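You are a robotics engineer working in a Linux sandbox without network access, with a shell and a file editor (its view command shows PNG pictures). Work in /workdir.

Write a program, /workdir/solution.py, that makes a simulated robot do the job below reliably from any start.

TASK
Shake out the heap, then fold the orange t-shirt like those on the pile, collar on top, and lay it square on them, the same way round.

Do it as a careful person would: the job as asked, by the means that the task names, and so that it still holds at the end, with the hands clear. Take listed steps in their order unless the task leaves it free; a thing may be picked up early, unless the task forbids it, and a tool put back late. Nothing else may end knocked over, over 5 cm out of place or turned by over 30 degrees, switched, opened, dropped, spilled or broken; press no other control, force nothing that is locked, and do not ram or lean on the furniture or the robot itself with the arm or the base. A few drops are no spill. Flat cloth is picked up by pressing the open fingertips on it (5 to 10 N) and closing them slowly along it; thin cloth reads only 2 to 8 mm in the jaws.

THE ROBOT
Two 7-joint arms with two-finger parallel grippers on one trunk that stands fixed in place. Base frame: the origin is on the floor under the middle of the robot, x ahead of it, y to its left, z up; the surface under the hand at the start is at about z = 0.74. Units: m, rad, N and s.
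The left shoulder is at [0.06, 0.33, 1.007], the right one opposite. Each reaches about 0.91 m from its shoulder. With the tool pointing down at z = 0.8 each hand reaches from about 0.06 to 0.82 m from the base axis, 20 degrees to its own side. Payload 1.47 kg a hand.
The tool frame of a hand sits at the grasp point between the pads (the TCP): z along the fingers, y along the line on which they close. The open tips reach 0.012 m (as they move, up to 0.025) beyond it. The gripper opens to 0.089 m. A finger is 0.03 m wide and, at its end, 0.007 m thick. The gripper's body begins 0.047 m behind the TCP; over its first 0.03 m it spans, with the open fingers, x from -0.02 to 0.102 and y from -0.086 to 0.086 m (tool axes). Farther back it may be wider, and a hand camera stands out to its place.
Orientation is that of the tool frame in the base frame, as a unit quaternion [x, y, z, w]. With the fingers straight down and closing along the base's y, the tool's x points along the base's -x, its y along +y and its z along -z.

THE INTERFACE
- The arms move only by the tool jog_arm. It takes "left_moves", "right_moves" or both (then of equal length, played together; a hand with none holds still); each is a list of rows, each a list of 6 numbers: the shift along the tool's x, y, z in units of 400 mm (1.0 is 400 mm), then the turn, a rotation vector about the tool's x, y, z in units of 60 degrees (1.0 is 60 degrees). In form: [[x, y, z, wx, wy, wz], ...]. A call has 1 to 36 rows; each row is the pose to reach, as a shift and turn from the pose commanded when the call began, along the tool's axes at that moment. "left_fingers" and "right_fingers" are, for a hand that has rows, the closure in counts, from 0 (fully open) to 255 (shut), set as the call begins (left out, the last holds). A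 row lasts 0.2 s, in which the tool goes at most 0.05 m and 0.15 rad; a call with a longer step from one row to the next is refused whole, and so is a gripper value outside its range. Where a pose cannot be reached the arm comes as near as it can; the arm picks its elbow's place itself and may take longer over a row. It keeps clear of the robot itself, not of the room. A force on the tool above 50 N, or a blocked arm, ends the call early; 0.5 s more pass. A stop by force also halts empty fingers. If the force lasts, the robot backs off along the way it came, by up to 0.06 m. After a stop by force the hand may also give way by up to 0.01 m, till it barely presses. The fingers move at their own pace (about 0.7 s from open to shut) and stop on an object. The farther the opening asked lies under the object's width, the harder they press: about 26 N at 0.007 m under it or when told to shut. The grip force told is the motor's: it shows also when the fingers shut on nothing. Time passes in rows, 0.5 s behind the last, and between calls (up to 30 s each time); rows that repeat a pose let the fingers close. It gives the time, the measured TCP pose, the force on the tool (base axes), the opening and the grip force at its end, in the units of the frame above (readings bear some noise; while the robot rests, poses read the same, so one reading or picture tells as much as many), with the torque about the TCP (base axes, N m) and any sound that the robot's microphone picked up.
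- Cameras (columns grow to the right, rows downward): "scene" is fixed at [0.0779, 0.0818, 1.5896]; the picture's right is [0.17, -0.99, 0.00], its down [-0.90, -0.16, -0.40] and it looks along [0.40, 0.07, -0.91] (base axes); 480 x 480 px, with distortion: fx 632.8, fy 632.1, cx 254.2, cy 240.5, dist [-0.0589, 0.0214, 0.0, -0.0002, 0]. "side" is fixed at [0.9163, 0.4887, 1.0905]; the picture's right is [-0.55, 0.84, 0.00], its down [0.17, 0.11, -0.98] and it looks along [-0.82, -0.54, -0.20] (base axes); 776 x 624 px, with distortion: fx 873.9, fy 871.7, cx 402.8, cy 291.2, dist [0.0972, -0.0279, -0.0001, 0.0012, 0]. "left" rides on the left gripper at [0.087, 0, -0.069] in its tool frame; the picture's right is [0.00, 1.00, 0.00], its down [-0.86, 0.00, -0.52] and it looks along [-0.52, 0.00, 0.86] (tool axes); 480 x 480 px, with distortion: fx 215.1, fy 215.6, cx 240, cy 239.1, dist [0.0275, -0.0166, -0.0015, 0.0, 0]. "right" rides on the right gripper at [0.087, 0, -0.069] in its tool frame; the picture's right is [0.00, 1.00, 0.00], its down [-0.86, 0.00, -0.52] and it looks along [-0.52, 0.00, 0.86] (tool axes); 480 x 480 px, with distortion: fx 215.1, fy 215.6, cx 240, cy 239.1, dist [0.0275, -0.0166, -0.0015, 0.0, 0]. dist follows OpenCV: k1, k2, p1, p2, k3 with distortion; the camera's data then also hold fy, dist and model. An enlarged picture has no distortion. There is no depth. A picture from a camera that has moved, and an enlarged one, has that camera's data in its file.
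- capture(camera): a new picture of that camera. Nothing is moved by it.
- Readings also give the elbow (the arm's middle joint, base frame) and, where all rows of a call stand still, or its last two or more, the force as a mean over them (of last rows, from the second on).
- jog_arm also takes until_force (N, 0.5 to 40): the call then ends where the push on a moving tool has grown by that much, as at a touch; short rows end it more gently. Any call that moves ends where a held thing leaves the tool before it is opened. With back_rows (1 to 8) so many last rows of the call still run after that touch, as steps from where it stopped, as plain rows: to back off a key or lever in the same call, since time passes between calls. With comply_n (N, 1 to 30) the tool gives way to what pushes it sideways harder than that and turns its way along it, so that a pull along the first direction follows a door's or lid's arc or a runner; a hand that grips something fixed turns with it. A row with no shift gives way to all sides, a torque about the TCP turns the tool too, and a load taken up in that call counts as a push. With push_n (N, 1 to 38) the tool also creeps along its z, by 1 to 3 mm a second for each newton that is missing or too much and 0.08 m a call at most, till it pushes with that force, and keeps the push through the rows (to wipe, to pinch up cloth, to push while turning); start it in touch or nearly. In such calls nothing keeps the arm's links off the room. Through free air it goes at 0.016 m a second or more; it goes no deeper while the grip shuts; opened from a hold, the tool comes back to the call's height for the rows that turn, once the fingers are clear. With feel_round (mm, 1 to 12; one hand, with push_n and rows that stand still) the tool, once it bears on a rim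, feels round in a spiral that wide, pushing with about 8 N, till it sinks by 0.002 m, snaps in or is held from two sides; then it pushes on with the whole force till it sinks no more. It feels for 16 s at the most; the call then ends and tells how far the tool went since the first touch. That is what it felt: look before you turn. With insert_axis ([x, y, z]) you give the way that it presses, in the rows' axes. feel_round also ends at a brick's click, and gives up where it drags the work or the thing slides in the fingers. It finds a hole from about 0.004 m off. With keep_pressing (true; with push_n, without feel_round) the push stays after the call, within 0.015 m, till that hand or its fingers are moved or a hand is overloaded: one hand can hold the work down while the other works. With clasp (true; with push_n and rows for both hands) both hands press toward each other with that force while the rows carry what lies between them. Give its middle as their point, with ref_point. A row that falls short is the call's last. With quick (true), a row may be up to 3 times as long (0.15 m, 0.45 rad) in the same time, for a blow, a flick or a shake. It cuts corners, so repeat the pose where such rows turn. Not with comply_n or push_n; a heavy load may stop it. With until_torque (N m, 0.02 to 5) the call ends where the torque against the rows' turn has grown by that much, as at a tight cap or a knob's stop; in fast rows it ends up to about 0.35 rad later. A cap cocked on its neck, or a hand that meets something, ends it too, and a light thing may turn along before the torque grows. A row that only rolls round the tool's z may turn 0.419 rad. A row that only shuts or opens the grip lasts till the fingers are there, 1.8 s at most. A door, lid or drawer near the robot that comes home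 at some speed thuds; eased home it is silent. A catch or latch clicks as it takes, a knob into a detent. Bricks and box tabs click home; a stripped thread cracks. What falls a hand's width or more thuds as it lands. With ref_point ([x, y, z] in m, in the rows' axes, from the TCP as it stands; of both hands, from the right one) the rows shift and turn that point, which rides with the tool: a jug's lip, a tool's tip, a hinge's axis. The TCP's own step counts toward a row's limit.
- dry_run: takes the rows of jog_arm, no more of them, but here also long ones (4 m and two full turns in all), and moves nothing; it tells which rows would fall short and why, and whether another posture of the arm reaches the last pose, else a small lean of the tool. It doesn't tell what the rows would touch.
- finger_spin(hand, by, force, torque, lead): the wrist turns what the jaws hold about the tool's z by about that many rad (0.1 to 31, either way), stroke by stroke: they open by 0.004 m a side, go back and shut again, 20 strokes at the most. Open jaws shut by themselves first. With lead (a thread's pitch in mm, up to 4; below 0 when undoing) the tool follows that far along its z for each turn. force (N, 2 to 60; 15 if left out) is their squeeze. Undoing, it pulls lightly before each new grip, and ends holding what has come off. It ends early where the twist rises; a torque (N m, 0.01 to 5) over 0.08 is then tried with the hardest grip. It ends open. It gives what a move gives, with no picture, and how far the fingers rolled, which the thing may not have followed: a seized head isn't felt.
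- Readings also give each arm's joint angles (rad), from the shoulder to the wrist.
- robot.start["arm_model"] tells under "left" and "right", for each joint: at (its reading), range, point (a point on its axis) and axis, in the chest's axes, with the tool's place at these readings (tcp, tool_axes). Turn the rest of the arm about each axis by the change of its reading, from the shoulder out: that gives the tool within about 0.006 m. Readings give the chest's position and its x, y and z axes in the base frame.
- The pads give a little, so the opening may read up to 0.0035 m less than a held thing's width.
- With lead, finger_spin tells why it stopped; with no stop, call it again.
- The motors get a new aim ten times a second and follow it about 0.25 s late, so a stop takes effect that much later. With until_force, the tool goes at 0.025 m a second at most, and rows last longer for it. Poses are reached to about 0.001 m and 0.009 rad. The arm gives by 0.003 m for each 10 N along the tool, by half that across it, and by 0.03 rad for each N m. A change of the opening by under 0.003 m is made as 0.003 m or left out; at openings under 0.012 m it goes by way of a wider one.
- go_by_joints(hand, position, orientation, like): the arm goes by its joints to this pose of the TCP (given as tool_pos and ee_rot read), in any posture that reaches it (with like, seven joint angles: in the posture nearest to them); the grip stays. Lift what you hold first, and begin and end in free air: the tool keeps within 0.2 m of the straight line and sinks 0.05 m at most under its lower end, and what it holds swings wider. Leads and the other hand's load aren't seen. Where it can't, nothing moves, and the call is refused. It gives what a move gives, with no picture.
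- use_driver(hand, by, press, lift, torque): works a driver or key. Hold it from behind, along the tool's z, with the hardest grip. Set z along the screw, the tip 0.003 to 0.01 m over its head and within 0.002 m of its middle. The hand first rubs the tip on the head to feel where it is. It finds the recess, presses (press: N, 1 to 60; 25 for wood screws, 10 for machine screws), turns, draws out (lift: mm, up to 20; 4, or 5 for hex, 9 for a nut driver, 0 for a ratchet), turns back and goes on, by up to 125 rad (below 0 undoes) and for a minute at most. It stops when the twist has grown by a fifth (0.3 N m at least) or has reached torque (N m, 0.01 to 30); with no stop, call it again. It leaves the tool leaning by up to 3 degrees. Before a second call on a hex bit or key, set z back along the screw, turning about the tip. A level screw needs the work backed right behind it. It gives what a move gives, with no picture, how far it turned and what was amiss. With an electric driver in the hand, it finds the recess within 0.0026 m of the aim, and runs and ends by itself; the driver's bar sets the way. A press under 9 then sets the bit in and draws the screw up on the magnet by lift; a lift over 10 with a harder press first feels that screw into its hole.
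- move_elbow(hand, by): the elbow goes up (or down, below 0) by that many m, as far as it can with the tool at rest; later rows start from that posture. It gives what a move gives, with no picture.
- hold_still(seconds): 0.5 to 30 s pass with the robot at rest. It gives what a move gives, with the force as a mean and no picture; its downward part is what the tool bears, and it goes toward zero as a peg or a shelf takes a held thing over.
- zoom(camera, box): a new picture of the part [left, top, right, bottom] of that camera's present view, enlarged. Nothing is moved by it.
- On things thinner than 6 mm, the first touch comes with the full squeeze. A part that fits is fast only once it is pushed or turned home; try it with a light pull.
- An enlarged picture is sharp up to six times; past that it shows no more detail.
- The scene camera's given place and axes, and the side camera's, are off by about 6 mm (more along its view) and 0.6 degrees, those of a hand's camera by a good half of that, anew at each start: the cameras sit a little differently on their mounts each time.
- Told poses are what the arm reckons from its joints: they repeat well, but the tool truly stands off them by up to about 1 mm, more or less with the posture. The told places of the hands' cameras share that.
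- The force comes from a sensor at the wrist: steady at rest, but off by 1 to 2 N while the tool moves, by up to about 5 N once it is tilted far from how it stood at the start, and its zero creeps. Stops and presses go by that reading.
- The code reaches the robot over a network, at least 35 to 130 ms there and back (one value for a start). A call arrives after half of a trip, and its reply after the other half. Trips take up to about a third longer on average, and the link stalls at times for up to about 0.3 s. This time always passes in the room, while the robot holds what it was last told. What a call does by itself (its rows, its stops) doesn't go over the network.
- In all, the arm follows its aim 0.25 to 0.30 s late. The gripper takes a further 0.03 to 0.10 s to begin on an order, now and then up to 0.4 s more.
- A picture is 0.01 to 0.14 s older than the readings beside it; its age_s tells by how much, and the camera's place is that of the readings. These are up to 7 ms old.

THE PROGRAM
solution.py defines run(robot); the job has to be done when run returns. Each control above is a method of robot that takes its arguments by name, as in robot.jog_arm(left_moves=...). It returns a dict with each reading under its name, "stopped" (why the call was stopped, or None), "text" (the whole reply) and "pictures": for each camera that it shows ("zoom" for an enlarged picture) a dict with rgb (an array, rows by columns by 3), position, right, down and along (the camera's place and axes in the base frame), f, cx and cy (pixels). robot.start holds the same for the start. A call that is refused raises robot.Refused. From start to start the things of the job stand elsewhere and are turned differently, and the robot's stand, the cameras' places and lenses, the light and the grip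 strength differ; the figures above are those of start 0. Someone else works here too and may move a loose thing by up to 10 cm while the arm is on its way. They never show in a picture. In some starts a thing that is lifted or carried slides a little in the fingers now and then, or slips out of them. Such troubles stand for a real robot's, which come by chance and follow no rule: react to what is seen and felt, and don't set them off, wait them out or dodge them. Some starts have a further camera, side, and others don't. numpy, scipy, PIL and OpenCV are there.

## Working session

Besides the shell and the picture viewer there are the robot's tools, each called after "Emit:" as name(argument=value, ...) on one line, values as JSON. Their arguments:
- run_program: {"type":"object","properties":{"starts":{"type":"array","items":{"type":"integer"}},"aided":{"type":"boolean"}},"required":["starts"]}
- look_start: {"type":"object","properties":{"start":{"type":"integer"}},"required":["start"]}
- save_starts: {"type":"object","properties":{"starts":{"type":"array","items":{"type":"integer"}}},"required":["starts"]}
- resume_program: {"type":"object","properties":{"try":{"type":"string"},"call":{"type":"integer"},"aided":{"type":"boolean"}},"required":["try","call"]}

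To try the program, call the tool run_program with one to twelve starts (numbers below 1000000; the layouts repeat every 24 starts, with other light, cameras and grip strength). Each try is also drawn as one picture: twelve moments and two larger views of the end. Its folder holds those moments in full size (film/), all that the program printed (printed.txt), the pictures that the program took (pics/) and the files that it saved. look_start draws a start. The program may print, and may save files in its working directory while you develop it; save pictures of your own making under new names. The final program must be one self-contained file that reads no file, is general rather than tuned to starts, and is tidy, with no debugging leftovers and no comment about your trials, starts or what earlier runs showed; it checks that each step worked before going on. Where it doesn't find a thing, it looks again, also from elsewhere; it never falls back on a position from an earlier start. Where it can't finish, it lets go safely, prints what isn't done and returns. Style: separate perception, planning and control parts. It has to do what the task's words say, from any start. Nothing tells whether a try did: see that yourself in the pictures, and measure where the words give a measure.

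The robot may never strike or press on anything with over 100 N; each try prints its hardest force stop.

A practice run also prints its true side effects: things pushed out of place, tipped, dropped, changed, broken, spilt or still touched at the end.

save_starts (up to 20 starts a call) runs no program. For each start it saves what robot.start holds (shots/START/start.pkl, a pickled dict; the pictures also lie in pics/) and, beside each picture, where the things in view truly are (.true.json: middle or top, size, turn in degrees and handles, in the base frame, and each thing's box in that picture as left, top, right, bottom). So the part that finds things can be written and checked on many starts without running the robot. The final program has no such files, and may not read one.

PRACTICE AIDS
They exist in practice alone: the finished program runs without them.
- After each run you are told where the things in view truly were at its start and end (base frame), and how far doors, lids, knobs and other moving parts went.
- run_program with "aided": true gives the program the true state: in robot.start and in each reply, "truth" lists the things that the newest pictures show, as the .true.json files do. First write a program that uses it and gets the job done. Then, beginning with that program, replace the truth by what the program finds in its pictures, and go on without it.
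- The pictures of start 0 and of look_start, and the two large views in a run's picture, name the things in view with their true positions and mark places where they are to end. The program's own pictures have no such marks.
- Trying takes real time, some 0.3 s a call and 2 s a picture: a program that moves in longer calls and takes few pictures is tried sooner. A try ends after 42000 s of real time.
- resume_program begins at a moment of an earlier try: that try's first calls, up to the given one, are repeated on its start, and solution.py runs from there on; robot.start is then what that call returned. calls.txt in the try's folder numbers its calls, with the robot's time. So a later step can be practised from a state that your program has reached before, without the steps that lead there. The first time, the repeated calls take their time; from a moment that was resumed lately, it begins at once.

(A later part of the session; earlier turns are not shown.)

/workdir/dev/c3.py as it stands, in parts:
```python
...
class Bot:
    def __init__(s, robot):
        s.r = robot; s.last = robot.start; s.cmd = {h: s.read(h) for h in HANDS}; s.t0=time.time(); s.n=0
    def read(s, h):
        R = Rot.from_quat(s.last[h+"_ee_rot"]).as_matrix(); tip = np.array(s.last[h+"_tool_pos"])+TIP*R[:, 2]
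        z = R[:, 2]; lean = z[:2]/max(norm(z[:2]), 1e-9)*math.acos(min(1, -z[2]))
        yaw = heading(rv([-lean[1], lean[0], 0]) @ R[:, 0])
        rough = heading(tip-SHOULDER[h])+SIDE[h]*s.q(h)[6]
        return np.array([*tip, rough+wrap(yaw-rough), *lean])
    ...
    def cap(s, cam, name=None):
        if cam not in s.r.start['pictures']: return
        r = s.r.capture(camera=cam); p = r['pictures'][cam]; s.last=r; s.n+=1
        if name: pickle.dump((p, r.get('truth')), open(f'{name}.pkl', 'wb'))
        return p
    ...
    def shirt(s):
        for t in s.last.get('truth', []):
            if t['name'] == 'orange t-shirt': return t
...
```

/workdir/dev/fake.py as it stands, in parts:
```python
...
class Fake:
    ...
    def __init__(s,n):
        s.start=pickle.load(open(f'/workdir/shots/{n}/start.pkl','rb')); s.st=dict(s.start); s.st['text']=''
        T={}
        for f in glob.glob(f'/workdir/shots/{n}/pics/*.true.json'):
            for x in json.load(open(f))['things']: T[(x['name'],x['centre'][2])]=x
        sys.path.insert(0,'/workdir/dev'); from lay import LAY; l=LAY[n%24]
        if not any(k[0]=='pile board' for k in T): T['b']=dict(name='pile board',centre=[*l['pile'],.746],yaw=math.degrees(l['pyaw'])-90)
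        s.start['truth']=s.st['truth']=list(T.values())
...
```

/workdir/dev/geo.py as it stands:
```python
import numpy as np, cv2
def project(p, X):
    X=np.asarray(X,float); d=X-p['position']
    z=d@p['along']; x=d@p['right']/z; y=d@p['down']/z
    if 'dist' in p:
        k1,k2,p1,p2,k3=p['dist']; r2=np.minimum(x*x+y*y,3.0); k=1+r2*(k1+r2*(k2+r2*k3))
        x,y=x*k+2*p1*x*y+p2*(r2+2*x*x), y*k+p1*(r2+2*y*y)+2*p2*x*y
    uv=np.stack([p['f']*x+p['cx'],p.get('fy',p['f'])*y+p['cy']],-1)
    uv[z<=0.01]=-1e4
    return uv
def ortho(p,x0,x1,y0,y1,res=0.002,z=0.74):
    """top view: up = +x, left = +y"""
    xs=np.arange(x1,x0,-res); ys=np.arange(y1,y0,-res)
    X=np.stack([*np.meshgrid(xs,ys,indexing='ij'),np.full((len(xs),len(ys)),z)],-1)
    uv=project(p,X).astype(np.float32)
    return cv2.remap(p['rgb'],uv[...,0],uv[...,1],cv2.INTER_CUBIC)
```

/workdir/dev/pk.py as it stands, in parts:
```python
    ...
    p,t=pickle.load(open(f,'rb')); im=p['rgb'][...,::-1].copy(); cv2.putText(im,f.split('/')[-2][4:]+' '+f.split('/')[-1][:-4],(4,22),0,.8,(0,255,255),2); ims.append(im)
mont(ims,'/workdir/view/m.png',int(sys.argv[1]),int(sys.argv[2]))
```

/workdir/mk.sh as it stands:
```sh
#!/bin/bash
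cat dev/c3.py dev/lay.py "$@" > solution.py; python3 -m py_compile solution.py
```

Emit:
run_program(starts=[0,1,2,3,4,5,6,7,8,9,10,11], aided=true)

```text
start 0: the program crashed; ended at 6 s after 6 calls; force stops 0; side effects: none; picture: runs/012_start0/film.png
truly, at the start (base frame, m): orange t-shirt middle [0.394, 0.091, 0.772], its own corners (two of the hem, then the upper outer ends) [[0.414, 0.014, 0.741], [0.392, 0.084, 0.741], [0.482, 0.158, 0.741], [0.329, 0.023, 0.741]], the middle of its top edge [0.401, 0.178, 0.745], 21% lying open; folded orange t-shirt middle [0.497, -0.347, 0.783], turned -79.0 degrees; folded orange t-shirt middle [0.495, -0.351, 0.762], turned -80.0 degrees
truly, at the end (base frame, m): orange t-shirt middle [0.394, 0.091, 0.772], its own corners (two of the hem, then the upper outer ends) [[0.414, 0.014, 0.741], [0.392, 0.084, 0.741], [0.482, 0.158, 0.741], [0.329, 0.023, 0.741]], the middle of its top edge [0.401, 0.178, 0.745], 21% lying open; folded orange t-shirt middle [0.497, -0.347, 0.783], turned -79.0 degrees
Traceback (most recent call last):
  File "solution.py", line 282, in run
    L=prep(b,n); hc=np.array(c[:2]); h='left' if hc[1]>-.0 else 'right'
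  File "solution.py", line 267, in prep
    c,a=board(b); L['board']=B=corners(c,a,.1325,.11)[:,1].max(); Lf=L['left']; L['c0']=c; L['a0']=a
        ~~~~~^^^
  File "solution.py", line 224, in board
    t=[t for t in b.last['truth'] if t['name']=='pile board'][0]
      ~~~~~~~~~~~~~~~~~~~~~~~~~~~~~~~~~~~~~~~~~~~~~~~~~~~~~~~^^^
IndexError: list index out of range

start 1: the program crashed; ended at 6 s after 6 calls; force stops 0; side effects: none; picture: runs/012_start1/film.png
truly, at the start (base frame, m): orange t-shirt middle [0.583, -0.126, 0.772], its own corners (two of the hem, then the upper outer ends) [[0.59, -0.205, 0.741], [0.579, -0.133, 0.741], [0.68, -0.074, 0.741], [0.507, -0.184, 0.741]], the middle of its top edge [0.603, -0.042, 0.745], 20% lying open
truly, at the end (base frame, m): orange t-shirt middle [0.583, -0.126, 0.772], its own corners (two of the hem, then the upper outer ends) [[0.59, -0.205, 0.741], [0.579, -0.133, 0.741], [0.68, -0.074, 0.741], [0.507, -0.184, 0.741]], the middle of its top edge [0.603, -0.042, 0.745], 20% lying open
Traceback (most recent call last):
  File "solution.py", line 282, in run
    L=prep(b,n); hc=np.array(c[:2]); h='left' if hc[1]>-.0 else 'right'
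  File "solution.py", line 267, in prep
    c,a=board(b); L['board']=B=corners(c,a,.1325,.11)[:,1].max(); Lf=L['left']; L['c0']=c; L['a0']=a
        ~~~~~^^^
  File "solution.py", line 224, in board
    t=[t for t in b.last['truth'] if t['name']=='pile board'][0]
      ~~~~~~~~~~~~~~~~~~~~~~~~~~~~~~~~~~~~~~~~~~~~~~~~~~~~~~~^^^
IndexError: list index out of range

start 2: the program crashed; ended at 6 s after 6 calls; force stops 0; side effects: none; picture: runs/012_start2/film.png
truly, at the start (base frame, m): orange t-shirt middle [0.481, -0.057, 0.772], its own corners (two of the hem, then the upper outer ends) [[0.48, -0.137, 0.741], [0.477, -0.064, 0.741], [0.583, -0.015, 0.741], [0.4, -0.107, 0.741]], the middle of its top edge [0.509, 0.025, 0.745], 21% lying open; folded orange t-shirt middle [0.553, -0.487, 0.783], turned -119.0 degrees; folded orange t-shirt middle [0.549, -0.488, 0.762], turned -120.0 degrees; pile board middle [0.547, -0.486, 0.746], turned -120.0 degrees
truly, at the end (base frame, m): orange t-shirt middle [0.481, -0.057, 0.772], its own corners (two of the hem, then the upper outer ends) [[0.48, -0.137, 0.741], [0.477, -0.064, 0.741], [0.583, -0.015, 0.741], [0.4, -0.107, 0.741]], the middle of its top edge [0.509, 0.025, 0.745], 21% lying open
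Traceback (most recent call last):
  File "solution.py", line 282, in run
    L=prep(b,n); hc=np.array(c[:2]); h='left' if hc[1]>-.0 else 'right'
  File "solution.py", line 267, in prep
    c,a=board(b); L['board']=B=corners(c,a,.1325,.11)[:,1].max(); Lf=L['left']; L['c0']=c; L['a0']=a
        ~~~~~^^^
  File "solution.py", line 224, in board
    t=[t for t in b.last['truth'] if t['name']=='pile board'][0]
      ~~~~~~~~~~~~~~~~~~~~~~~~~~~~~~~~~~~~~~~~~~~~~~~~~~~~~~~^^^
IndexError: list index out of range

start 3: the program crashed; ended at 6 s after 6 calls; force stops 0; side effects: none; picture: runs/012_start3/film.png
truly, at the start (base frame, m): orange t-shirt middle [0.5, -0.076, 0.772], its own corners (two of the hem, then the upper outer ends) [[0.508, -0.154, 0.741], [0.496, -0.082, 0.741], [0.596, -0.022, 0.741], [0.425, -0.134, 0.741]], the middle of its top edge [0.518, 0.009, 0.745], 20% lying open
truly, at the end (base frame, m): orange t-shirt middle [0.5, -0.076, 0.772], its own corners (two of the hem, then the upper outer ends) [[0.508, -0.154, 0.741], [0.496, -0.082, 0.741], [0.596, -0.022, 0.741], [0.425, -0.134, 0.741]], the middle of its top edge [0.518, 0.009, 0.745], 20% lying open
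Traceback (most recent call last):
  File "solution.py", line 282, in run
    L=prep(b,n); hc=np.array(c[:2]); h='left' if hc[1]>-.0 else 'right'
  File "solution.py", line 267, in prep
    c,a=board(b); L['board']=B=corners(c,a,.1325,.11)[:,1].max(); Lf=L['left']; L['c0']=c; L['a0']=a
        ~~~~~^^^
  File "solution.py", line 224, in board
    t=[t for t in b.last['truth'] if t['name']=='pile board'][0]
      ~~~~~~~~~~~~~~~~~~~~~~~~~~~~~~~~~~~~~~~~~~~~~~~~~~~~~~~^^^
IndexError: list index out of range

start 4: the program crashed; ended at 6 s after 6 calls; force stops 0; side effects: none; picture: runs/012_start4/film.png
truly, at the start (base frame, m): orange t-shirt middle [0.378, -0.086, 0.772], its own corners (two of the hem, then the upper outer ends) [[0.394, -0.164, 0.741], [0.376, -0.094, 0.741], [0.469, -0.023, 0.741], [0.31, -0.152, 0.741]], the middle of its top edge [0.388, 0.0, 0.745], 20% lying open; folded orange t-shirt middle [0.415, -0.535, 0.783], turned -74.0 degrees
truly, at the end (base frame, m): orange t-shirt middle [0.378, -0.086, 0.772], its own corners (two of the hem, then the upper outer ends) [[0.394, -0.164, 0.741], [0.376, -0.094, 0.741], [0.469, -0.023, 0.741], [0.31, -0.152, 0.741]], the middle of its top edge [0.388, 0.0, 0.745], 20% lying open
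Traceback (most recent call last):
  File "solution.py", line 282, in run
    L=prep(b,n); hc=np.array(c[:2]); h='left' if hc[1]>-.0 else 'right'
  File "solution.py", line 267, in prep
    c,a=board(b); L['board']=B=corners(c,a,.1325,.11)[:,1].max(); Lf=L['left']; L['c0']=c; L['a0']=a
        ~~~~~^^^
  File "solution.py", line 224, in board
    t=[t for t in b.last['truth'] if t['name']=='pile board'][0]
      ~~~~~~~~~~~~~~~~~~~~~~~~~~~~~~~~~~~~~~~~~~~~~~~~~~~~~~~^^^
IndexError: list index out of range

start 5: the program crashed; ended at 6 s after 6 calls; force stops 0; side effects: none; picture: runs/012_start5/film.png
truly, at the start (base frame, m): orange t-shirt middle [0.634, 0.09, 0.772], its own corners (two of the hem, then the upper outer ends) [[0.654, 0.013, 0.741], [0.632, 0.083, 0.741], [0.722, 0.157, 0.741], [0.569, 0.022, 0.741]], the middle of its top edge [0.641, 0.177, 0.745], 21% lying open
truly, at the end (base frame, m): orange t-shirt middle [0.634, 0.09, 0.772], its own corners (two of the hem, then the upper outer ends) [[0.654, 0.013, 0.741], [0.632, 0.083, 0.741], [0.722, 0.157, 0.741], [0.569, 0.022, 0.741]], the middle of its top edge [0.641, 0.177, 0.745], 21% lying open
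Traceback (most recent call last):
  File "solution.py", line 282, in run
    L=prep(b,n); hc=np.array(c[:2]); h='left' if hc[1]>-.0 else 'right'
  File "solution.py", line 267, in prep
    c,a=board(b); L['board']=B=corners(c,a,.1325,.11)[:,1].max(); Lf=L['left']; L['c0']=c; L['a0']=a
        ~~~~~^^^
  File "solution.py", line 224, in board
    t=[t for t in b.last['truth'] if t['name']=='pile board'][0]
      ~~~~~~~~~~~~~~~~~~~~~~~~~~~~~~~~~~~~~~~~~~~~~~~~~~~~~~~^^^
IndexError: list index out of range

start 6: the program crashed; ended at 6 s after 6 calls; force stops 0; side effects: none; picture: runs/012_start6/film.png
truly, at the start (base frame, m): orange t-shirt middle [0.545, -0.043, 0.772], its own corners (two of the hem, then the upper outer ends) [[0.521, -0.118, 0.741], [0.54, -0.048, 0.741], [0.655, -0.033, 0.741], [0.454, -0.066, 0.741]], the middle of its top edge [0.597, 0.027, 0.745], 20% lying open; folded orange t-shirt middle [0.578, -0.485, 0.783], turned -92.0 degrees; folded orange t-shirt middle [0.575, -0.488, 0.762], turned -94.0 degrees; pile board middle [0.572, -0.488, 0.746], turned -93.0 degrees
truly, at the end (base frame, m): orange t-shirt middle [0.545, -0.043, 0.772], its own corners (two of the hem, then the upper outer ends) [[0.521, -0.118, 0.741], [0.54, -0.048, 0.741], [0.655, -0.033, 0.741], [0.454, -0.066, 0.741]], the middle of its top edge [0.597, 0.027, 0.745], 20% lying open
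Traceback (most recent call last):
  File "solution.py", line 282, in run
    L=prep(b,n); hc=np.array(c[:2]); h='left' if hc[1]>-.0 else 'right'
  File "solution.py", line 267, in prep
    c,a=board(b); L['board']=B=corners(c,a,.1325,.11)[:,1].max(); Lf=L['left']; L['c0']=c; L['a0']=a
        ~~~~~^^^
  File "solution.py", line 224, in board
    t=[t for t in b.last['truth'] if t['name']=='pile board'][0]
      ~~~~~~~~~~~~~~~~~~~~~~~~~~~~~~~~~~~~~~~~~~~~~~~~~~~~~~~^^^
IndexError: list index out of range

start 7: the program crashed; ended at 6 s after 6 calls; force stops 0; side effects: none; picture: runs/012_start7/film.png
truly, at the start (base frame, m): orange t-shirt middle [0.434, -0.052, 0.772], its own corners (two of the hem, then the upper outer ends) [[0.406, -0.126, 0.741], [0.428, -0.056, 0.741], [0.544, -0.047, 0.741], [0.341, -0.07, 0.741]], the middle of its top edge [0.488, 0.016, 0.745], 20% lying open; folded orange t-shirt middle [0.435, -0.423, 0.783], turned -100.0 degrees; folded orange t-shirt middle [0.432, -0.425, 0.762], turned -101.0 degrees; pile board middle [0.429, -0.424, 0.746], turned -100.0 degrees
truly, at the end (base frame, m): orange t-shirt middle [0.434, -0.052, 0.772], its own corners (two of the hem, then the upper outer ends) [[0.406, -0.126, 0.741], [0.428, -0.056, 0.741], [0.544, -0.047, 0.741], [0.341, -0.07, 0.741]], the middle of its top edge [0.488, 0.016, 0.745], 20% lying open; folded orange t-shirt middle [0.435, -0.423, 0.783], turned -100.0 degrees
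Traceback (most recent call last):
  File "solution.py", line 282, in run
    L=prep(b,n); hc=np.array(c[:2]); h='left' if hc[1]>-.0 else 'right'
  File "solution.py", line 267, in prep
    c,a=board(b); L['board']=B=corners(c,a,.1325,.11)[:,1].max(); Lf=L['left']; L['c0']=c; L['a0']=a
        ~~~~~^^^
  File "solution.py", line 224, in board
    t=[t for t in b.last['truth'] if t['name']=='pile board'][0]
      ~~~~~~~~~~~~~~~~~~~~~~~~~~~~~~~~~~~~~~~~~~~~~~~~~~~~~~~^^^
IndexError: list index out of range

start 8: the program crashed; ended at 6 s after 6 calls; force stops 0; side effects: none; picture: runs/012_start8/film.png
truly, at the start (base frame, m): orange t-shirt middle [0.517, -0.058, 0.772], its own corners (two of the hem, then the upper outer ends) [[0.515, -0.138, 0.741], [0.513, -0.065, 0.741], [0.619, -0.017, 0.741], [0.436, -0.107, 0.741]], the middle of its top edge [0.546, 0.024, 0.745], 21% lying open
truly, at the end (base frame, m): orange t-shirt middle [0.517, -0.058, 0.772], its own corners (two of the hem, then the upper outer ends) [[0.515, -0.138, 0.741], [0.513, -0.065, 0.741], [0.619, -0.017, 0.741], [0.436, -0.107, 0.741]], the middle of its top edge [0.546, 0.024, 0.745], 21% lying open
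Traceback (most recent call last):
  File "solution.py", line 282, in run
    L=prep(b,n); hc=np.array(c[:2]); h='left' if hc[1]>-.0 else 'right'
  File "solution.py", line 267, in prep
    c,a=board(b); L['board']=B=corners(c,a,.1325,.11)[:,1].max(); Lf=L['left']; L['c0']=c; L['a0']=a
        ~~~~~^^^
  File "solution.py", line 224, in board
    t=[t for t in b.last['truth'] if t['name']=='pile board'][0]
      ~~~~~~~~~~~~~~~~~~~~~~~~~~~~~~~~~~~~~~~~~~~~~~~~~~~~~~~^^^
IndexError: list index out of range

start 9: the program crashed; ended at 6 s after 6 calls; force stops 0; side effects: none; picture: runs/012_start9/film.png
truly, at the start (base frame, m): orange t-shirt middle [0.424, 0.049, 0.772], its own corners (two of the hem, then the upper outer ends) [[0.441, -0.028, 0.741], [0.422, 0.042, 0.741], [0.514, 0.113, 0.741], [0.357, -0.016, 0.741]], the middle of its top edge [0.434, 0.136, 0.745], 21% lying open; folded orange t-shirt middle [0.494, -0.485, 0.783], turned -93.0 degrees
truly, at the end (base frame, m): orange t-shirt middle [0.424, 0.049, 0.772], its own corners (two of the hem, then the upper outer ends) [[0.441, -0.028, 0.741], [0.422, 0.042, 0.741], [0.514, 0.113, 0.741], [0.357, -0.016, 0.741]], the middle of its top edge [0.434, 0.136, 0.745], 21% lying open
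Traceback (most recent call last):
  File "solution.py", line 282, in run
    L=prep(b,n); hc=np.array(c[:2]); h='left' if hc[1]>-.0 else 'right'
  File "solution.py", line 267, in prep
    c,a=board(b); L['board']=B=corners(c,a,.1325,.11)[:,1].max(); Lf=L['left']; L['c0']=c; L['a0']=a
        ~~~~~^^^
  File "solution.py", line 224, in board
    t=[t for t in b.last['truth'] if t['name']=='pile board'][0]
      ~~~~~~~~~~~~~~~~~~~~~~~~~~~~~~~~~~~~~~~~~~~~~~~~~~~~~~~^^^
IndexError: list index out of range

start 10: the program crashed; ended at 6 s after 6 calls; force stops 0; side effects: none; picture: runs/012_start10/film.png
truly, at the start (base frame, m): orange t-shirt middle [0.605, -0.088, 0.772], its own corners (two of the hem, then the upper outer ends) [[0.622, -0.165, 0.741], [0.603, -0.095, 0.741], [0.696, -0.024, 0.741], [0.537, -0.153, 0.741]], the middle of its top edge [0.615, -0.001, 0.745], 21% lying open; folded orange t-shirt middle [0.565, -0.483, 0.783], turned -73.0 degrees; folded orange t-shirt middle [0.563, -0.486, 0.762], turned -74.0 degrees
truly, at the end (base frame, m): orange t-shirt middle [0.605, -0.088, 0.772], its own corners (two of the hem, then the upper outer ends) [[0.622, -0.165, 0.741], [0.603, -0.095, 0.741], [0.696, -0.024, 0.741], [0.537, -0.153, 0.741]], the middle of its top edge [0.615, -0.001, 0.745], 21% lying open
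Traceback (most recent call last):
  File "solution.py", line 282, in run
    L=prep(b,n); hc=np.array(c[:2]); h='left' if hc[1]>-.0 else 'right'
  File "solution.py", line 267, in prep
    c,a=board(b); L['board']=B=corners(c,a,.1325,.11)[:,1].max(); Lf=L['left']; L['c0']=c; L['a0']=a
        ~~~~~^^^
  File "solution.py", line 224, in board
    t=[t for t in b.last['truth'] if t['name']=='pile board'][0]
      ~~~~~~~~~~~~~~~~~~~~~~~~~~~~~~~~~~~~~~~~~~~~~~~~~~~~~~~^^^
IndexError: list index out of range

start 11: the program crashed; ended at 6 s after 6 calls; force stops 0; side effects: none; picture: runs/012_start11/film.png
truly, at the start (base frame, m): orange t-shirt middle [0.598, 0.012, 0.772], its own corners (two of the hem, then the upper outer ends) [[0.6, -0.067, 0.741], [0.594, 0.005, 0.741], [0.698, 0.059, 0.741], [0.519, -0.04, 0.741]], the middle of its top edge [0.623, 0.095, 0.745], 20% lying open; folded orange t-shirt middle [0.651, -0.478, 0.783], turned -107.0 degrees
truly, at the end (base frame, m): orange t-shirt middle [0.598, 0.012, 0.772], its own corners (two of the hem, then the upper outer ends) [[0.6, -0.067, 0.741], [0.594, 0.005, 0.741], [0.698, 0.059, 0.741], [0.519, -0.04, 0.741]], the middle of its top edge [0.623, 0.095, 0.745], 20% lying open
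Traceback (most recent call last):
  File "solution.py", line 282, in run
    L=prep(b,n); hc=np.array(c[:2]); h='left' if hc[1]>-.0 else 'right'
  File "solution.py", line 267, in prep
    c,a=board(b); L['board']=B=corners(c,a,.1325,.11)[:,1].max(); Lf=L['left']; L['c0']=c; L['a0']=a
        ~~~~~^^^
  File "solution.py", line 224, in board
    t=[t for t in b.last['truth'] if t['name']=='pile board'][0]
      ~~~~~~~~~~~~~~~~~~~~~~~~~~~~~~~~~~~~~~~~~~~~~~~~~~~~~~~^^^
IndexError: list index out of range
```

Emit:
run_program(starts=[12,13,14,15,16,17,18,19,20,21,22,23], aided=true)

```text
start 12: the program crashed; ended at 6 s after 6 calls; force stops 0; side effects: none; picture: runs/013_start12/film.png
truly, at the start (base frame, m): orange t-shirt middle [0.547, -0.048, 0.772], its own corners (two of the hem, then the upper outer ends) [[0.539, -0.127, 0.741], [0.543, -0.054, 0.741], [0.652, -0.015, 0.741], [0.463, -0.09, 0.741]], the middle of its top edge [0.583, 0.031, 0.745], 20% lying open; folded orange t-shirt middle [0.524, -0.505, 0.783], turned -117.0 degrees; folded orange t-shirt middle [0.521, -0.507, 0.762], turned -118.0 degrees; pile board middle [0.518, -0.505, 0.746], turned -118.0 degrees
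truly, at the end (base frame, m): orange t-shirt middle [0.547, -0.048, 0.772], its own corners (two of the hem, then the upper outer ends) [[0.539, -0.127, 0.741], [0.543, -0.054, 0.741], [0.652, -0.015, 0.741], [0.463, -0.09, 0.741]], the middle of its top edge [0.583, 0.031, 0.745], 20% lying open
Traceback (most recent call last):
  File "solution.py", line 282, in run
    L=prep(b,n); hc=np.array(c[:2]); h='left' if hc[1]>-.0 else 'right'
  File "solution.py", line 267, in prep
    c,a=board(b); L['board']=B=corners(c,a,.1325,.11)[:,1].max(); Lf=L['left']; L['c0']=c; L['a0']=a
        ~~~~~^^^
  File "solution.py", line 224, in board
    t=[t for t in b.last['truth'] if t['name']=='pile board'][0]
      ~~~~~~~~~~~~~~~~~~~~~~~~~~~~~~~~~~~~~~~~~~~~~~~~~~~~~~~^^^
IndexError: list index out of range

start 13: the program crashed; ended at 6 s after 6 calls; force stops 0; side effects: none; picture: runs/013_start13/film.png
truly, at the start (base frame, m): orange t-shirt middle [0.509, -0.079, 0.772], its own corners (two of the hem, then the upper outer ends) [[0.543, -0.151, 0.741], [0.508, -0.086, 0.741], [0.582, 0.004, 0.741], [0.458, -0.158, 0.741]], the middle of its top edge [0.499, 0.007, 0.745], 20% lying open; folded orange t-shirt middle [0.551, -0.483, 0.783], turned -114.0 degrees; folded orange t-shirt middle [0.547, -0.485, 0.762], turned -115.0 degrees; pile board middle [0.544, -0.483, 0.746], turned -114.0 degrees
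truly, at the end (base frame, m): orange t-shirt middle [0.509, -0.079, 0.772], its own corners (two of the hem, then the upper outer ends) [[0.543, -0.151, 0.741], [0.508, -0.086, 0.741], [0.582, 0.004, 0.741], [0.458, -0.158, 0.741]], the middle of its top edge [0.499, 0.007, 0.745], 20% lying open
Traceback (most recent call last):
  File "solution.py", line 282, in run
    L=prep(b,n); hc=np.array(c[:2]); h='left' if hc[1]>-.0 else 'right'
  File "solution.py", line 267, in prep
    c,a=board(b); L['board']=B=corners(c,a,.1325,.11)[:,1].max(); Lf=L['left']; L['c0']=c; L['a0']=a
        ~~~~~^^^
  File "solution.py", line 224, in board
    t=[t for t in b.last['truth'] if t['name']=='pile board'][0]
      ~~~~~~~~~~~~~~~~~~~~~~~~~~~~~~~~~~~~~~~~~~~~~~~~~~~~~~~^^^
IndexError: list index out of range

start 14: the program crashed; ended at 6 s after 6 calls; force stops 0; side effects: none; picture: runs/013_start14/film.png
truly, at the start (base frame, m): orange t-shirt middle [0.463, -0.087, 0.772], its own corners (two of the hem, then the upper outer ends) [[0.448, -0.165, 0.741], [0.458, -0.093, 0.741], [0.57, -0.062, 0.741], [0.375, -0.122, 0.741]], the middle of its top edge [0.504, -0.011, 0.745], 21% lying open; folded orange t-shirt middle [0.509, -0.467, 0.783], turned -107.0 degrees; folded orange t-shirt middle [0.505, -0.469, 0.762], turned -108.0 degrees; pile board middle [0.503, -0.468, 0.746], turned -108.0 degrees
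truly, at the end (base frame, m): orange t-shirt middle [0.463, -0.087, 0.772], its own corners (two of the hem, then the upper outer ends) [[0.448, -0.165, 0.741], [0.458, -0.093, 0.741], [0.57, -0.062, 0.741], [0.375, -0.122, 0.741]], the middle of its top edge [0.504, -0.011, 0.745], 21% lying open
Traceback (most recent call last):
  File "solution.py", line 282, in run
    L=prep(b,n); hc=np.array(c[:2]); h='left' if hc[1]>-.0 else 'right'
  File "solution.py", line 267, in prep
    c,a=board(b); L['board']=B=corners(c,a,.1325,.11)[:,1].max(); Lf=L['left']; L['c0']=c; L['a0']=a
        ~~~~~^^^
  File "solution.py", line 224, in board
    t=[t for t in b.last['truth'] if t['name']=='pile board'][0]
      ~~~~~~~~~~~~~~~~~~~~~~~~~~~~~~~~~~~~~~~~~~~~~~~~~~~~~~~^^^
IndexError: list index out of range

start 15: the program crashed; ended at 6 s after 6 calls; force stops 0; side effects: none; picture: runs/013_start15/film.png
truly, at the start (base frame, m): orange t-shirt middle [0.617, 0.073, 0.772], its own corners (two of the hem, then the upper outer ends) [[0.647, -0.001, 0.741], [0.616, 0.065, 0.741], [0.695, 0.151, 0.741], [0.562, -0.004, 0.741]], the middle of its top edge [0.612, 0.159, 0.745], 21% lying open
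truly, at the end (base frame, m): orange t-shirt middle [0.617, 0.073, 0.772], its own corners (two of the hem, then the upper outer ends) [[0.647, -0.001, 0.741], [0.616, 0.065, 0.741], [0.695, 0.151, 0.741], [0.562, -0.004, 0.741]], the middle of its top edge [0.612, 0.159, 0.745], 21% lying open
Traceback (most recent call last):
  File "solution.py", line 282, in run
    L=prep(b,n); hc=np.array(c[:2]); h='left' if hc[1]>-.0 else 'right'
  File "solution.py", line 267, in prep
    c,a=board(b); L['board']=B=corners(c,a,.1325,.11)[:,1].max(); Lf=L['left']; L['c0']=c; L['a0']=a
        ~~~~~^^^
  File "solution.py", line 224, in board
    t=[t for t in b.last['truth'] if t['name']=='pile board'][0]
      ~~~~~~~~~~~~~~~~~~~~~~~~~~~~~~~~~~~~~~~~~~~~~~~~~~~~~~~^^^
IndexError: list index out of range

start 16: the program crashed; ended at 6 s after 6 calls; force stops 0; side effects: none; picture: runs/013_start16/film.png
truly, at the start (base frame, m): orange t-shirt middle [0.475, 0.053, 0.772], its own corners (two of the hem, then the upper outer ends) [[0.483, -0.026, 0.741], [0.471, 0.046, 0.741], [0.571, 0.106, 0.741], [0.4, -0.006, 0.741]], the middle of its top edge [0.494, 0.137, 0.745], 21% lying open; folded orange t-shirt middle [0.497, -0.404, 0.783], turned -75.0 degrees; folded orange t-shirt middle [0.496, -0.408, 0.762], turned -76.0 degrees; pile board middle [0.493, -0.408, 0.746], turned -76.0 degrees
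truly, at the end (base frame, m): orange t-shirt middle [0.475, 0.053, 0.772], its own corners (two of the hem, then the upper outer ends) [[0.483, -0.026, 0.741], [0.471, 0.046, 0.741], [0.571, 0.106, 0.741], [0.4, -0.006, 0.741]], the middle of its top edge [0.494, 0.137, 0.745], 21% lying open; folded orange t-shirt middle [0.497, -0.404, 0.783], turned -75.0 degrees
Traceback (most recent call last):
  File "solution.py", line 282, in run
    L=prep(b,n); hc=np.array(c[:2]); h='left' if hc[1]>-.0 else 'right'
  File "solution.py", line 267, in prep
    c,a=board(b); L['board']=B=corners(c,a,.1325,.11)[:,1].max(); Lf=L['left']; L['c0']=c; L['a0']=a
        ~~~~~^^^
  File "solution.py", line 224, in board
    t=[t for t in b.last['truth'] if t['name']=='pile board'][0]
      ~~~~~~~~~~~~~~~~~~~~~~~~~~~~~~~~~~~~~~~~~~~~~~~~~~~~~~~^^^
IndexError: list index out of range

start 17: the program crashed; ended at 6 s after 6 calls; force stops 0; side effects: none; picture: runs/013_start17/film.png
truly, at the start (base frame, m): orange t-shirt middle [0.45, -0.111, 0.772], its own corners (two of the hem, then the upper outer ends) [[0.47, -0.188, 0.741], [0.448, -0.118, 0.741], [0.538, -0.044, 0.741], [0.385, -0.179, 0.741]], the middle of its top edge [0.457, -0.024, 0.745], 21% lying open; folded orange t-shirt middle [0.493, -0.583, 0.783], turned -96.0 degrees
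truly, at the end (base frame, m): orange t-shirt middle [0.45, -0.111, 0.772], its own corners (two of the hem, then the upper outer ends) [[0.47, -0.188, 0.741], [0.448, -0.118, 0.741], [0.538, -0.044, 0.741], [0.385, -0.179, 0.741]], the middle of its top edge [0.457, -0.024, 0.745], 21% lying open
Traceback (most recent call last):
  File "solution.py", line 282, in run
    L=prep(b,n); hc=np.array(c[:2]); h='left' if hc[1]>-.0 else 'right'
  File "solution.py", line 267, in prep
    c,a=board(b); L['board']=B=corners(c,a,.1325,.11)[:,1].max(); Lf=L['left']; L['c0']=c; L['a0']=a
        ~~~~~^^^
  File "solution.py", line 224, in board
    t=[t for t in b.last['truth'] if t['name']=='pile board'][0]
      ~~~~~~~~~~~~~~~~~~~~~~~~~~~~~~~~~~~~~~~~~~~~~~~~~~~~~~~^^^
IndexError: list index out of range

start 18: the program crashed; ended at 6 s after 6 calls; force stops 0; side effects: none; picture: runs/013_start18/film.png
truly, at the start (base frame, m): orange t-shirt middle [0.406, -0.127, 0.772], its own corners (two of the hem, then the upper outer ends) [[0.41, -0.206, 0.741], [0.402, -0.134, 0.741], [0.504, -0.077, 0.741], [0.329, -0.182, 0.741]], the middle of its top edge [0.428, -0.043, 0.745], 21% lying open; folded orange t-shirt middle [0.534, -0.53, 0.783], turned -71.0 degrees
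truly, at the end (base frame, m): orange t-shirt middle [0.406, -0.127, 0.772], its own corners (two of the hem, then the upper outer ends) [[0.41, -0.206, 0.741], [0.402, -0.134, 0.741], [0.504, -0.077, 0.741], [0.329, -0.182, 0.741]], the middle of its top edge [0.428, -0.043, 0.745], 21% lying open
Traceback (most recent call last):
  File "solution.py", line 282, in run
    L=prep(b,n); hc=np.array(c[:2]); h='left' if hc[1]>-.0 else 'right'
  File "solution.py", line 267, in prep
    c,a=board(b); L['board']=B=corners(c,a,.1325,.11)[:,1].max(); Lf=L['left']; L['c0']=c; L['a0']=a
        ~~~~~^^^
  File "solution.py", line 224, in board
    t=[t for t in b.last['truth'] if t['name']=='pile board'][0]
      ~~~~~~~~~~~~~~~~~~~~~~~~~~~~~~~~~~~~~~~~~~~~~~~~~~~~~~~^^^
IndexError: list index out of range

start 19: the program crashed; ended at 6 s after 6 calls; force stops 0; side effects: none; picture: runs/013_start19/film.png
truly, at the start (base frame, m): orange t-shirt middle [0.601, 0.385, 0.772], its own corners (two of the hem, then the upper outer ends) [[0.622, 0.308, 0.741], [0.599, 0.378, 0.741], [0.688, 0.453, 0.741], [0.537, 0.316, 0.741]], the middle of its top edge [0.607, 0.472, 0.745], 20% lying open; folded orange t-shirt middle [0.622, -0.086, 0.783], turned -74.0 degrees; folded orange t-shirt middle [0.62, -0.09, 0.762], turned -75.0 degrees; pile board middle [0.617, -0.09, 0.746], turned -75.0 degrees
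truly, at the end (base frame, m): orange t-shirt middle [0.601, 0.385, 0.772], its own corners (two of the hem, then the upper outer ends) [[0.622, 0.308, 0.741], [0.599, 0.378, 0.741], [0.688, 0.453, 0.741], [0.537, 0.316, 0.741]], the middle of its top edge [0.607, 0.472, 0.745], 20% lying open
Traceback (most recent call last):
  File "solution.py", line 282, in run
    L=prep(b,n); hc=np.array(c[:2]); h='left' if hc[1]>-.0 else 'right'
  File "solution.py", line 267, in prep
    c,a=board(b); L['board']=B=corners(c,a,.1325,.11)[:,1].max(); Lf=L['left']; L['c0']=c; L['a0']=a
        ~~~~~^^^
  File "solution.py", line 224, in board
    t=[t for t in b.last['truth'] if t['name']=='pile board'][0]
      ~~~~~~~~~~~~~~~~~~~~~~~~~~~~~~~~~~~~~~~~~~~~~~~~~~~~~~~^^^
IndexError: list index out of range

start 20: the program crashed; ended at 6 s after 6 calls; force stops 0; side effects: none; picture: runs/013_start20/film.png
truly, at the start (base frame, m): orange t-shirt middle [0.396, -0.129, 0.772], its own corners (two of the hem, then the upper outer ends) [[0.385, -0.208, 0.741], [0.392, -0.135, 0.741], [0.503, -0.1, 0.741], [0.31, -0.168, 0.741]], the middle of its top edge [0.435, -0.052, 0.745], 20% lying open; folded orange t-shirt middle [0.435, -0.588, 0.783], turned -74.0 degrees; folded orange t-shirt middle [0.433, -0.592, 0.762], turned -75.0 degrees; pile board middle [0.43, -0.592, 0.746], turned -74.0 degrees
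truly, at the end (base frame, m): orange t-shirt middle [0.396, -0.129, 0.772], its own corners (two of the hem, then the upper outer ends) [[0.385, -0.208, 0.741], [0.392, -0.135, 0.741], [0.503, -0.1, 0.741], [0.31, -0.168, 0.741]], the middle of its top edge [0.435, -0.052, 0.745], 20% lying open
Traceback (most recent call last):
  File "solution.py", line 282, in run
    L=prep(b,n); hc=np.array(c[:2]); h='left' if hc[1]>-.0 else 'right'
  File "solution.py", line 267, in prep
    c,a=board(b); L['board']=B=corners(c,a,.1325,.11)[:,1].max(); Lf=L['left']; L['c0']=c; L['a0']=a
        ~~~~~^^^
  File "solution.py", line 224, in board
    t=[t for t in b.last['truth'] if t['name']=='pile board'][0]
      ~~~~~~~~~~~~~~~~~~~~~~~~~~~~~~~~~~~~~~~~~~~~~~~~~~~~~~~^^^
IndexError: list index out of range

start 21: the program crashed; ended at 6 s after 6 calls; force stops 0; side effects: none; picture: runs/013_start21/film.png
truly, at the start (base frame, m): orange t-shirt middle [0.475, -0.125, 0.772], its own corners (two of the hem, then the upper outer ends) [[0.479, -0.204, 0.741], [0.471, -0.132, 0.741], [0.573, -0.076, 0.741], [0.398, -0.18, 0.741]], the middle of its top edge [0.497, -0.041, 0.745], 20% lying open; folded orange t-shirt middle [0.601, -0.629, 0.783], turned -88.0 degrees; folded orange t-shirt middle [0.599, -0.632, 0.762], turned -90.0 degrees
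truly, at the end (base frame, m): orange t-shirt middle [0.475, -0.125, 0.772], its own corners (two of the hem, then the upper outer ends) [[0.479, -0.204, 0.741], [0.471, -0.132, 0.741], [0.573, -0.076, 0.741], [0.398, -0.18, 0.741]], the middle of its top edge [0.497, -0.041, 0.745], 20% lying open
Traceback (most recent call last):
  File "solution.py", line 282, in run
    L=prep(b,n); hc=np.array(c[:2]); h='left' if hc[1]>-.0 else 'right'
  File "solution.py", line 267, in prep
    c,a=board(b); L['board']=B=corners(c,a,.1325,.11)[:,1].max(); Lf=L['left']; L['c0']=c; L['a0']=a
        ~~~~~^^^
  File "solution.py", line 224, in board
    t=[t for t in b.last['truth'] if t['name']=='pile board'][0]
      ~~~~~~~~~~~~~~~~~~~~~~~~~~~~~~~~~~~~~~~~~~~~~~~~~~~~~~~^^^
IndexError: list index out of range

start 22: the program crashed; ended at 6 s after 6 calls; force stops 0; side effects: none; picture: runs/013_start22/film.png
truly, at the start (base frame, m): orange t-shirt middle [0.623, -0.131, 0.772], its own corners (two of the hem, then the upper outer ends) [[0.62, -0.21, 0.741], [0.619, -0.138, 0.741], [0.726, -0.092, 0.741], [0.541, -0.178, 0.741]], the middle of its top edge [0.654, -0.05, 0.745], 20% lying open; folded orange t-shirt middle [0.63, -0.511, 0.783], turned -98.0 degrees
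truly, at the end (base frame, m): orange t-shirt middle [0.623, -0.131, 0.772], its own corners (two of the hem, then the upper outer ends) [[0.62, -0.21, 0.741], [0.619, -0.138, 0.741], [0.726, -0.092, 0.741], [0.541, -0.178, 0.741]], the middle of its top edge [0.654, -0.05, 0.745], 20% lying open
Traceback (most recent call last):
  File "solution.py", line 282, in run
    L=prep(b,n); hc=np.array(c[:2]); h='left' if hc[1]>-.0 else 'right'
  File "solution.py", line 267, in prep
    c,a=board(b); L['board']=B=corners(c,a,.1325,.11)[:,1].max(); Lf=L['left']; L['c0']=c; L['a0']=a
        ~~~~~^^^
  File "solution.py", line 224, in board
    t=[t for t in b.last['truth'] if t['name']=='pile board'][0]
      ~~~~~~~~~~~~~~~~~~~~~~~~~~~~~~~~~~~~~~~~~~~~~~~~~~~~~~~^^^
IndexError: list index out of range

start 23: the program crashed; ended at 6 s after 6 calls; force stops 0; side effects: none; picture: runs/013_start23/film.png
truly, at the start (base frame, m): orange t-shirt middle [0.379, -0.111, 0.772], its own corners (two of the hem, then the upper outer ends) [[0.403, -0.187, 0.741], [0.377, -0.119, 0.741], [0.463, -0.039, 0.741], [0.318, -0.184, 0.741]], the middle of its top edge [0.381, -0.025, 0.745], 21% lying open; folded orange t-shirt middle [0.567, -0.474, 0.783], turned -84.0 degrees; folded orange t-shirt middle [0.564, -0.477, 0.762], turned -85.0 degrees
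truly, at the end (base frame, m): orange t-shirt middle [0.379, -0.111, 0.772], its own corners (two of the hem, then the upper outer ends) [[0.403, -0.187, 0.741], [0.377, -0.119, 0.741], [0.463, -0.039, 0.741], [0.318, -0.184, 0.741]], the middle of its top edge [0.381, -0.025, 0.745], 21% lying open
Traceback (most recent call last):
  File "solution.py", line 282, in run
    L=prep(b,n); hc=np.array(c[:2]); h='left' if hc[1]>-.0 else 'right'
  File "solution.py", line 267, in prep
    c,a=board(b); L['board']=B=corners(c,a,.1325,.11)[:,1].max(); Lf=L['left']; L['c0']=c; L['a0']=a
        ~~~~~^^^
  File "solution.py", line 224, in board
    t=[t for t in b.last['truth'] if t['name']=='pile board'][0]
      ~~~~~~~~~~~~~~~~~~~~~~~~~~~~~~~~~~~~~~~~~~~~~~~~~~~~~~~^^^
IndexError: list index out of range
```

```bash
cd /workdir
python3 - <<'E'
s=open('dev/c3.py').read()
s=s.replace("s.t0=time.time(); s.n=0","s.t0=time.time(); s.n=0; s.known={}")
s=s.replace("s.last=r; s.n+=1","s.last=r; s.n+=1; s.known.update({t['name']:t for t in r.get('truth',[])})")
open('dev/c3.py','w').write(s)
s=open('dev/e7.py').read()
s=s.replace("t=[t for t in b.last['truth'] if t['name']=='pile board'][0]","t=b.known['pile board']")
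open('dev/e7.py','w').write(s)
E
cat > dev/sv.py <<'E'
import pickle,glob,sys,numpy as np,cv2
sys.path.insert(0,'/workdir/dev')
from geo import *; from mont import mont
ims=[]
for n in range(24):
    d=glob.glob(f'/workdir/runs/01[23]_start{n}')[0]
    a,b=[ortho(pickle.load(open(f'{d}/c{h}.pkl','rb'))[0],.15,.95,-.95,.65,.004)[...,::-1] for h in('left','right')]
    im=np.hstack([a[:,:150],b[:,150:]]).copy(); cv2.putText(im,str(n),(4,18),0,.6,(0,255,255),2); ims.append(im)
cv2.imwrite('/workdir/view/m.png',np.vstack([np.hstack(ims[i:i+4]) for i in range(0,24,4)]))
E
python3 dev/sv.py
```

```text
(no output)
```

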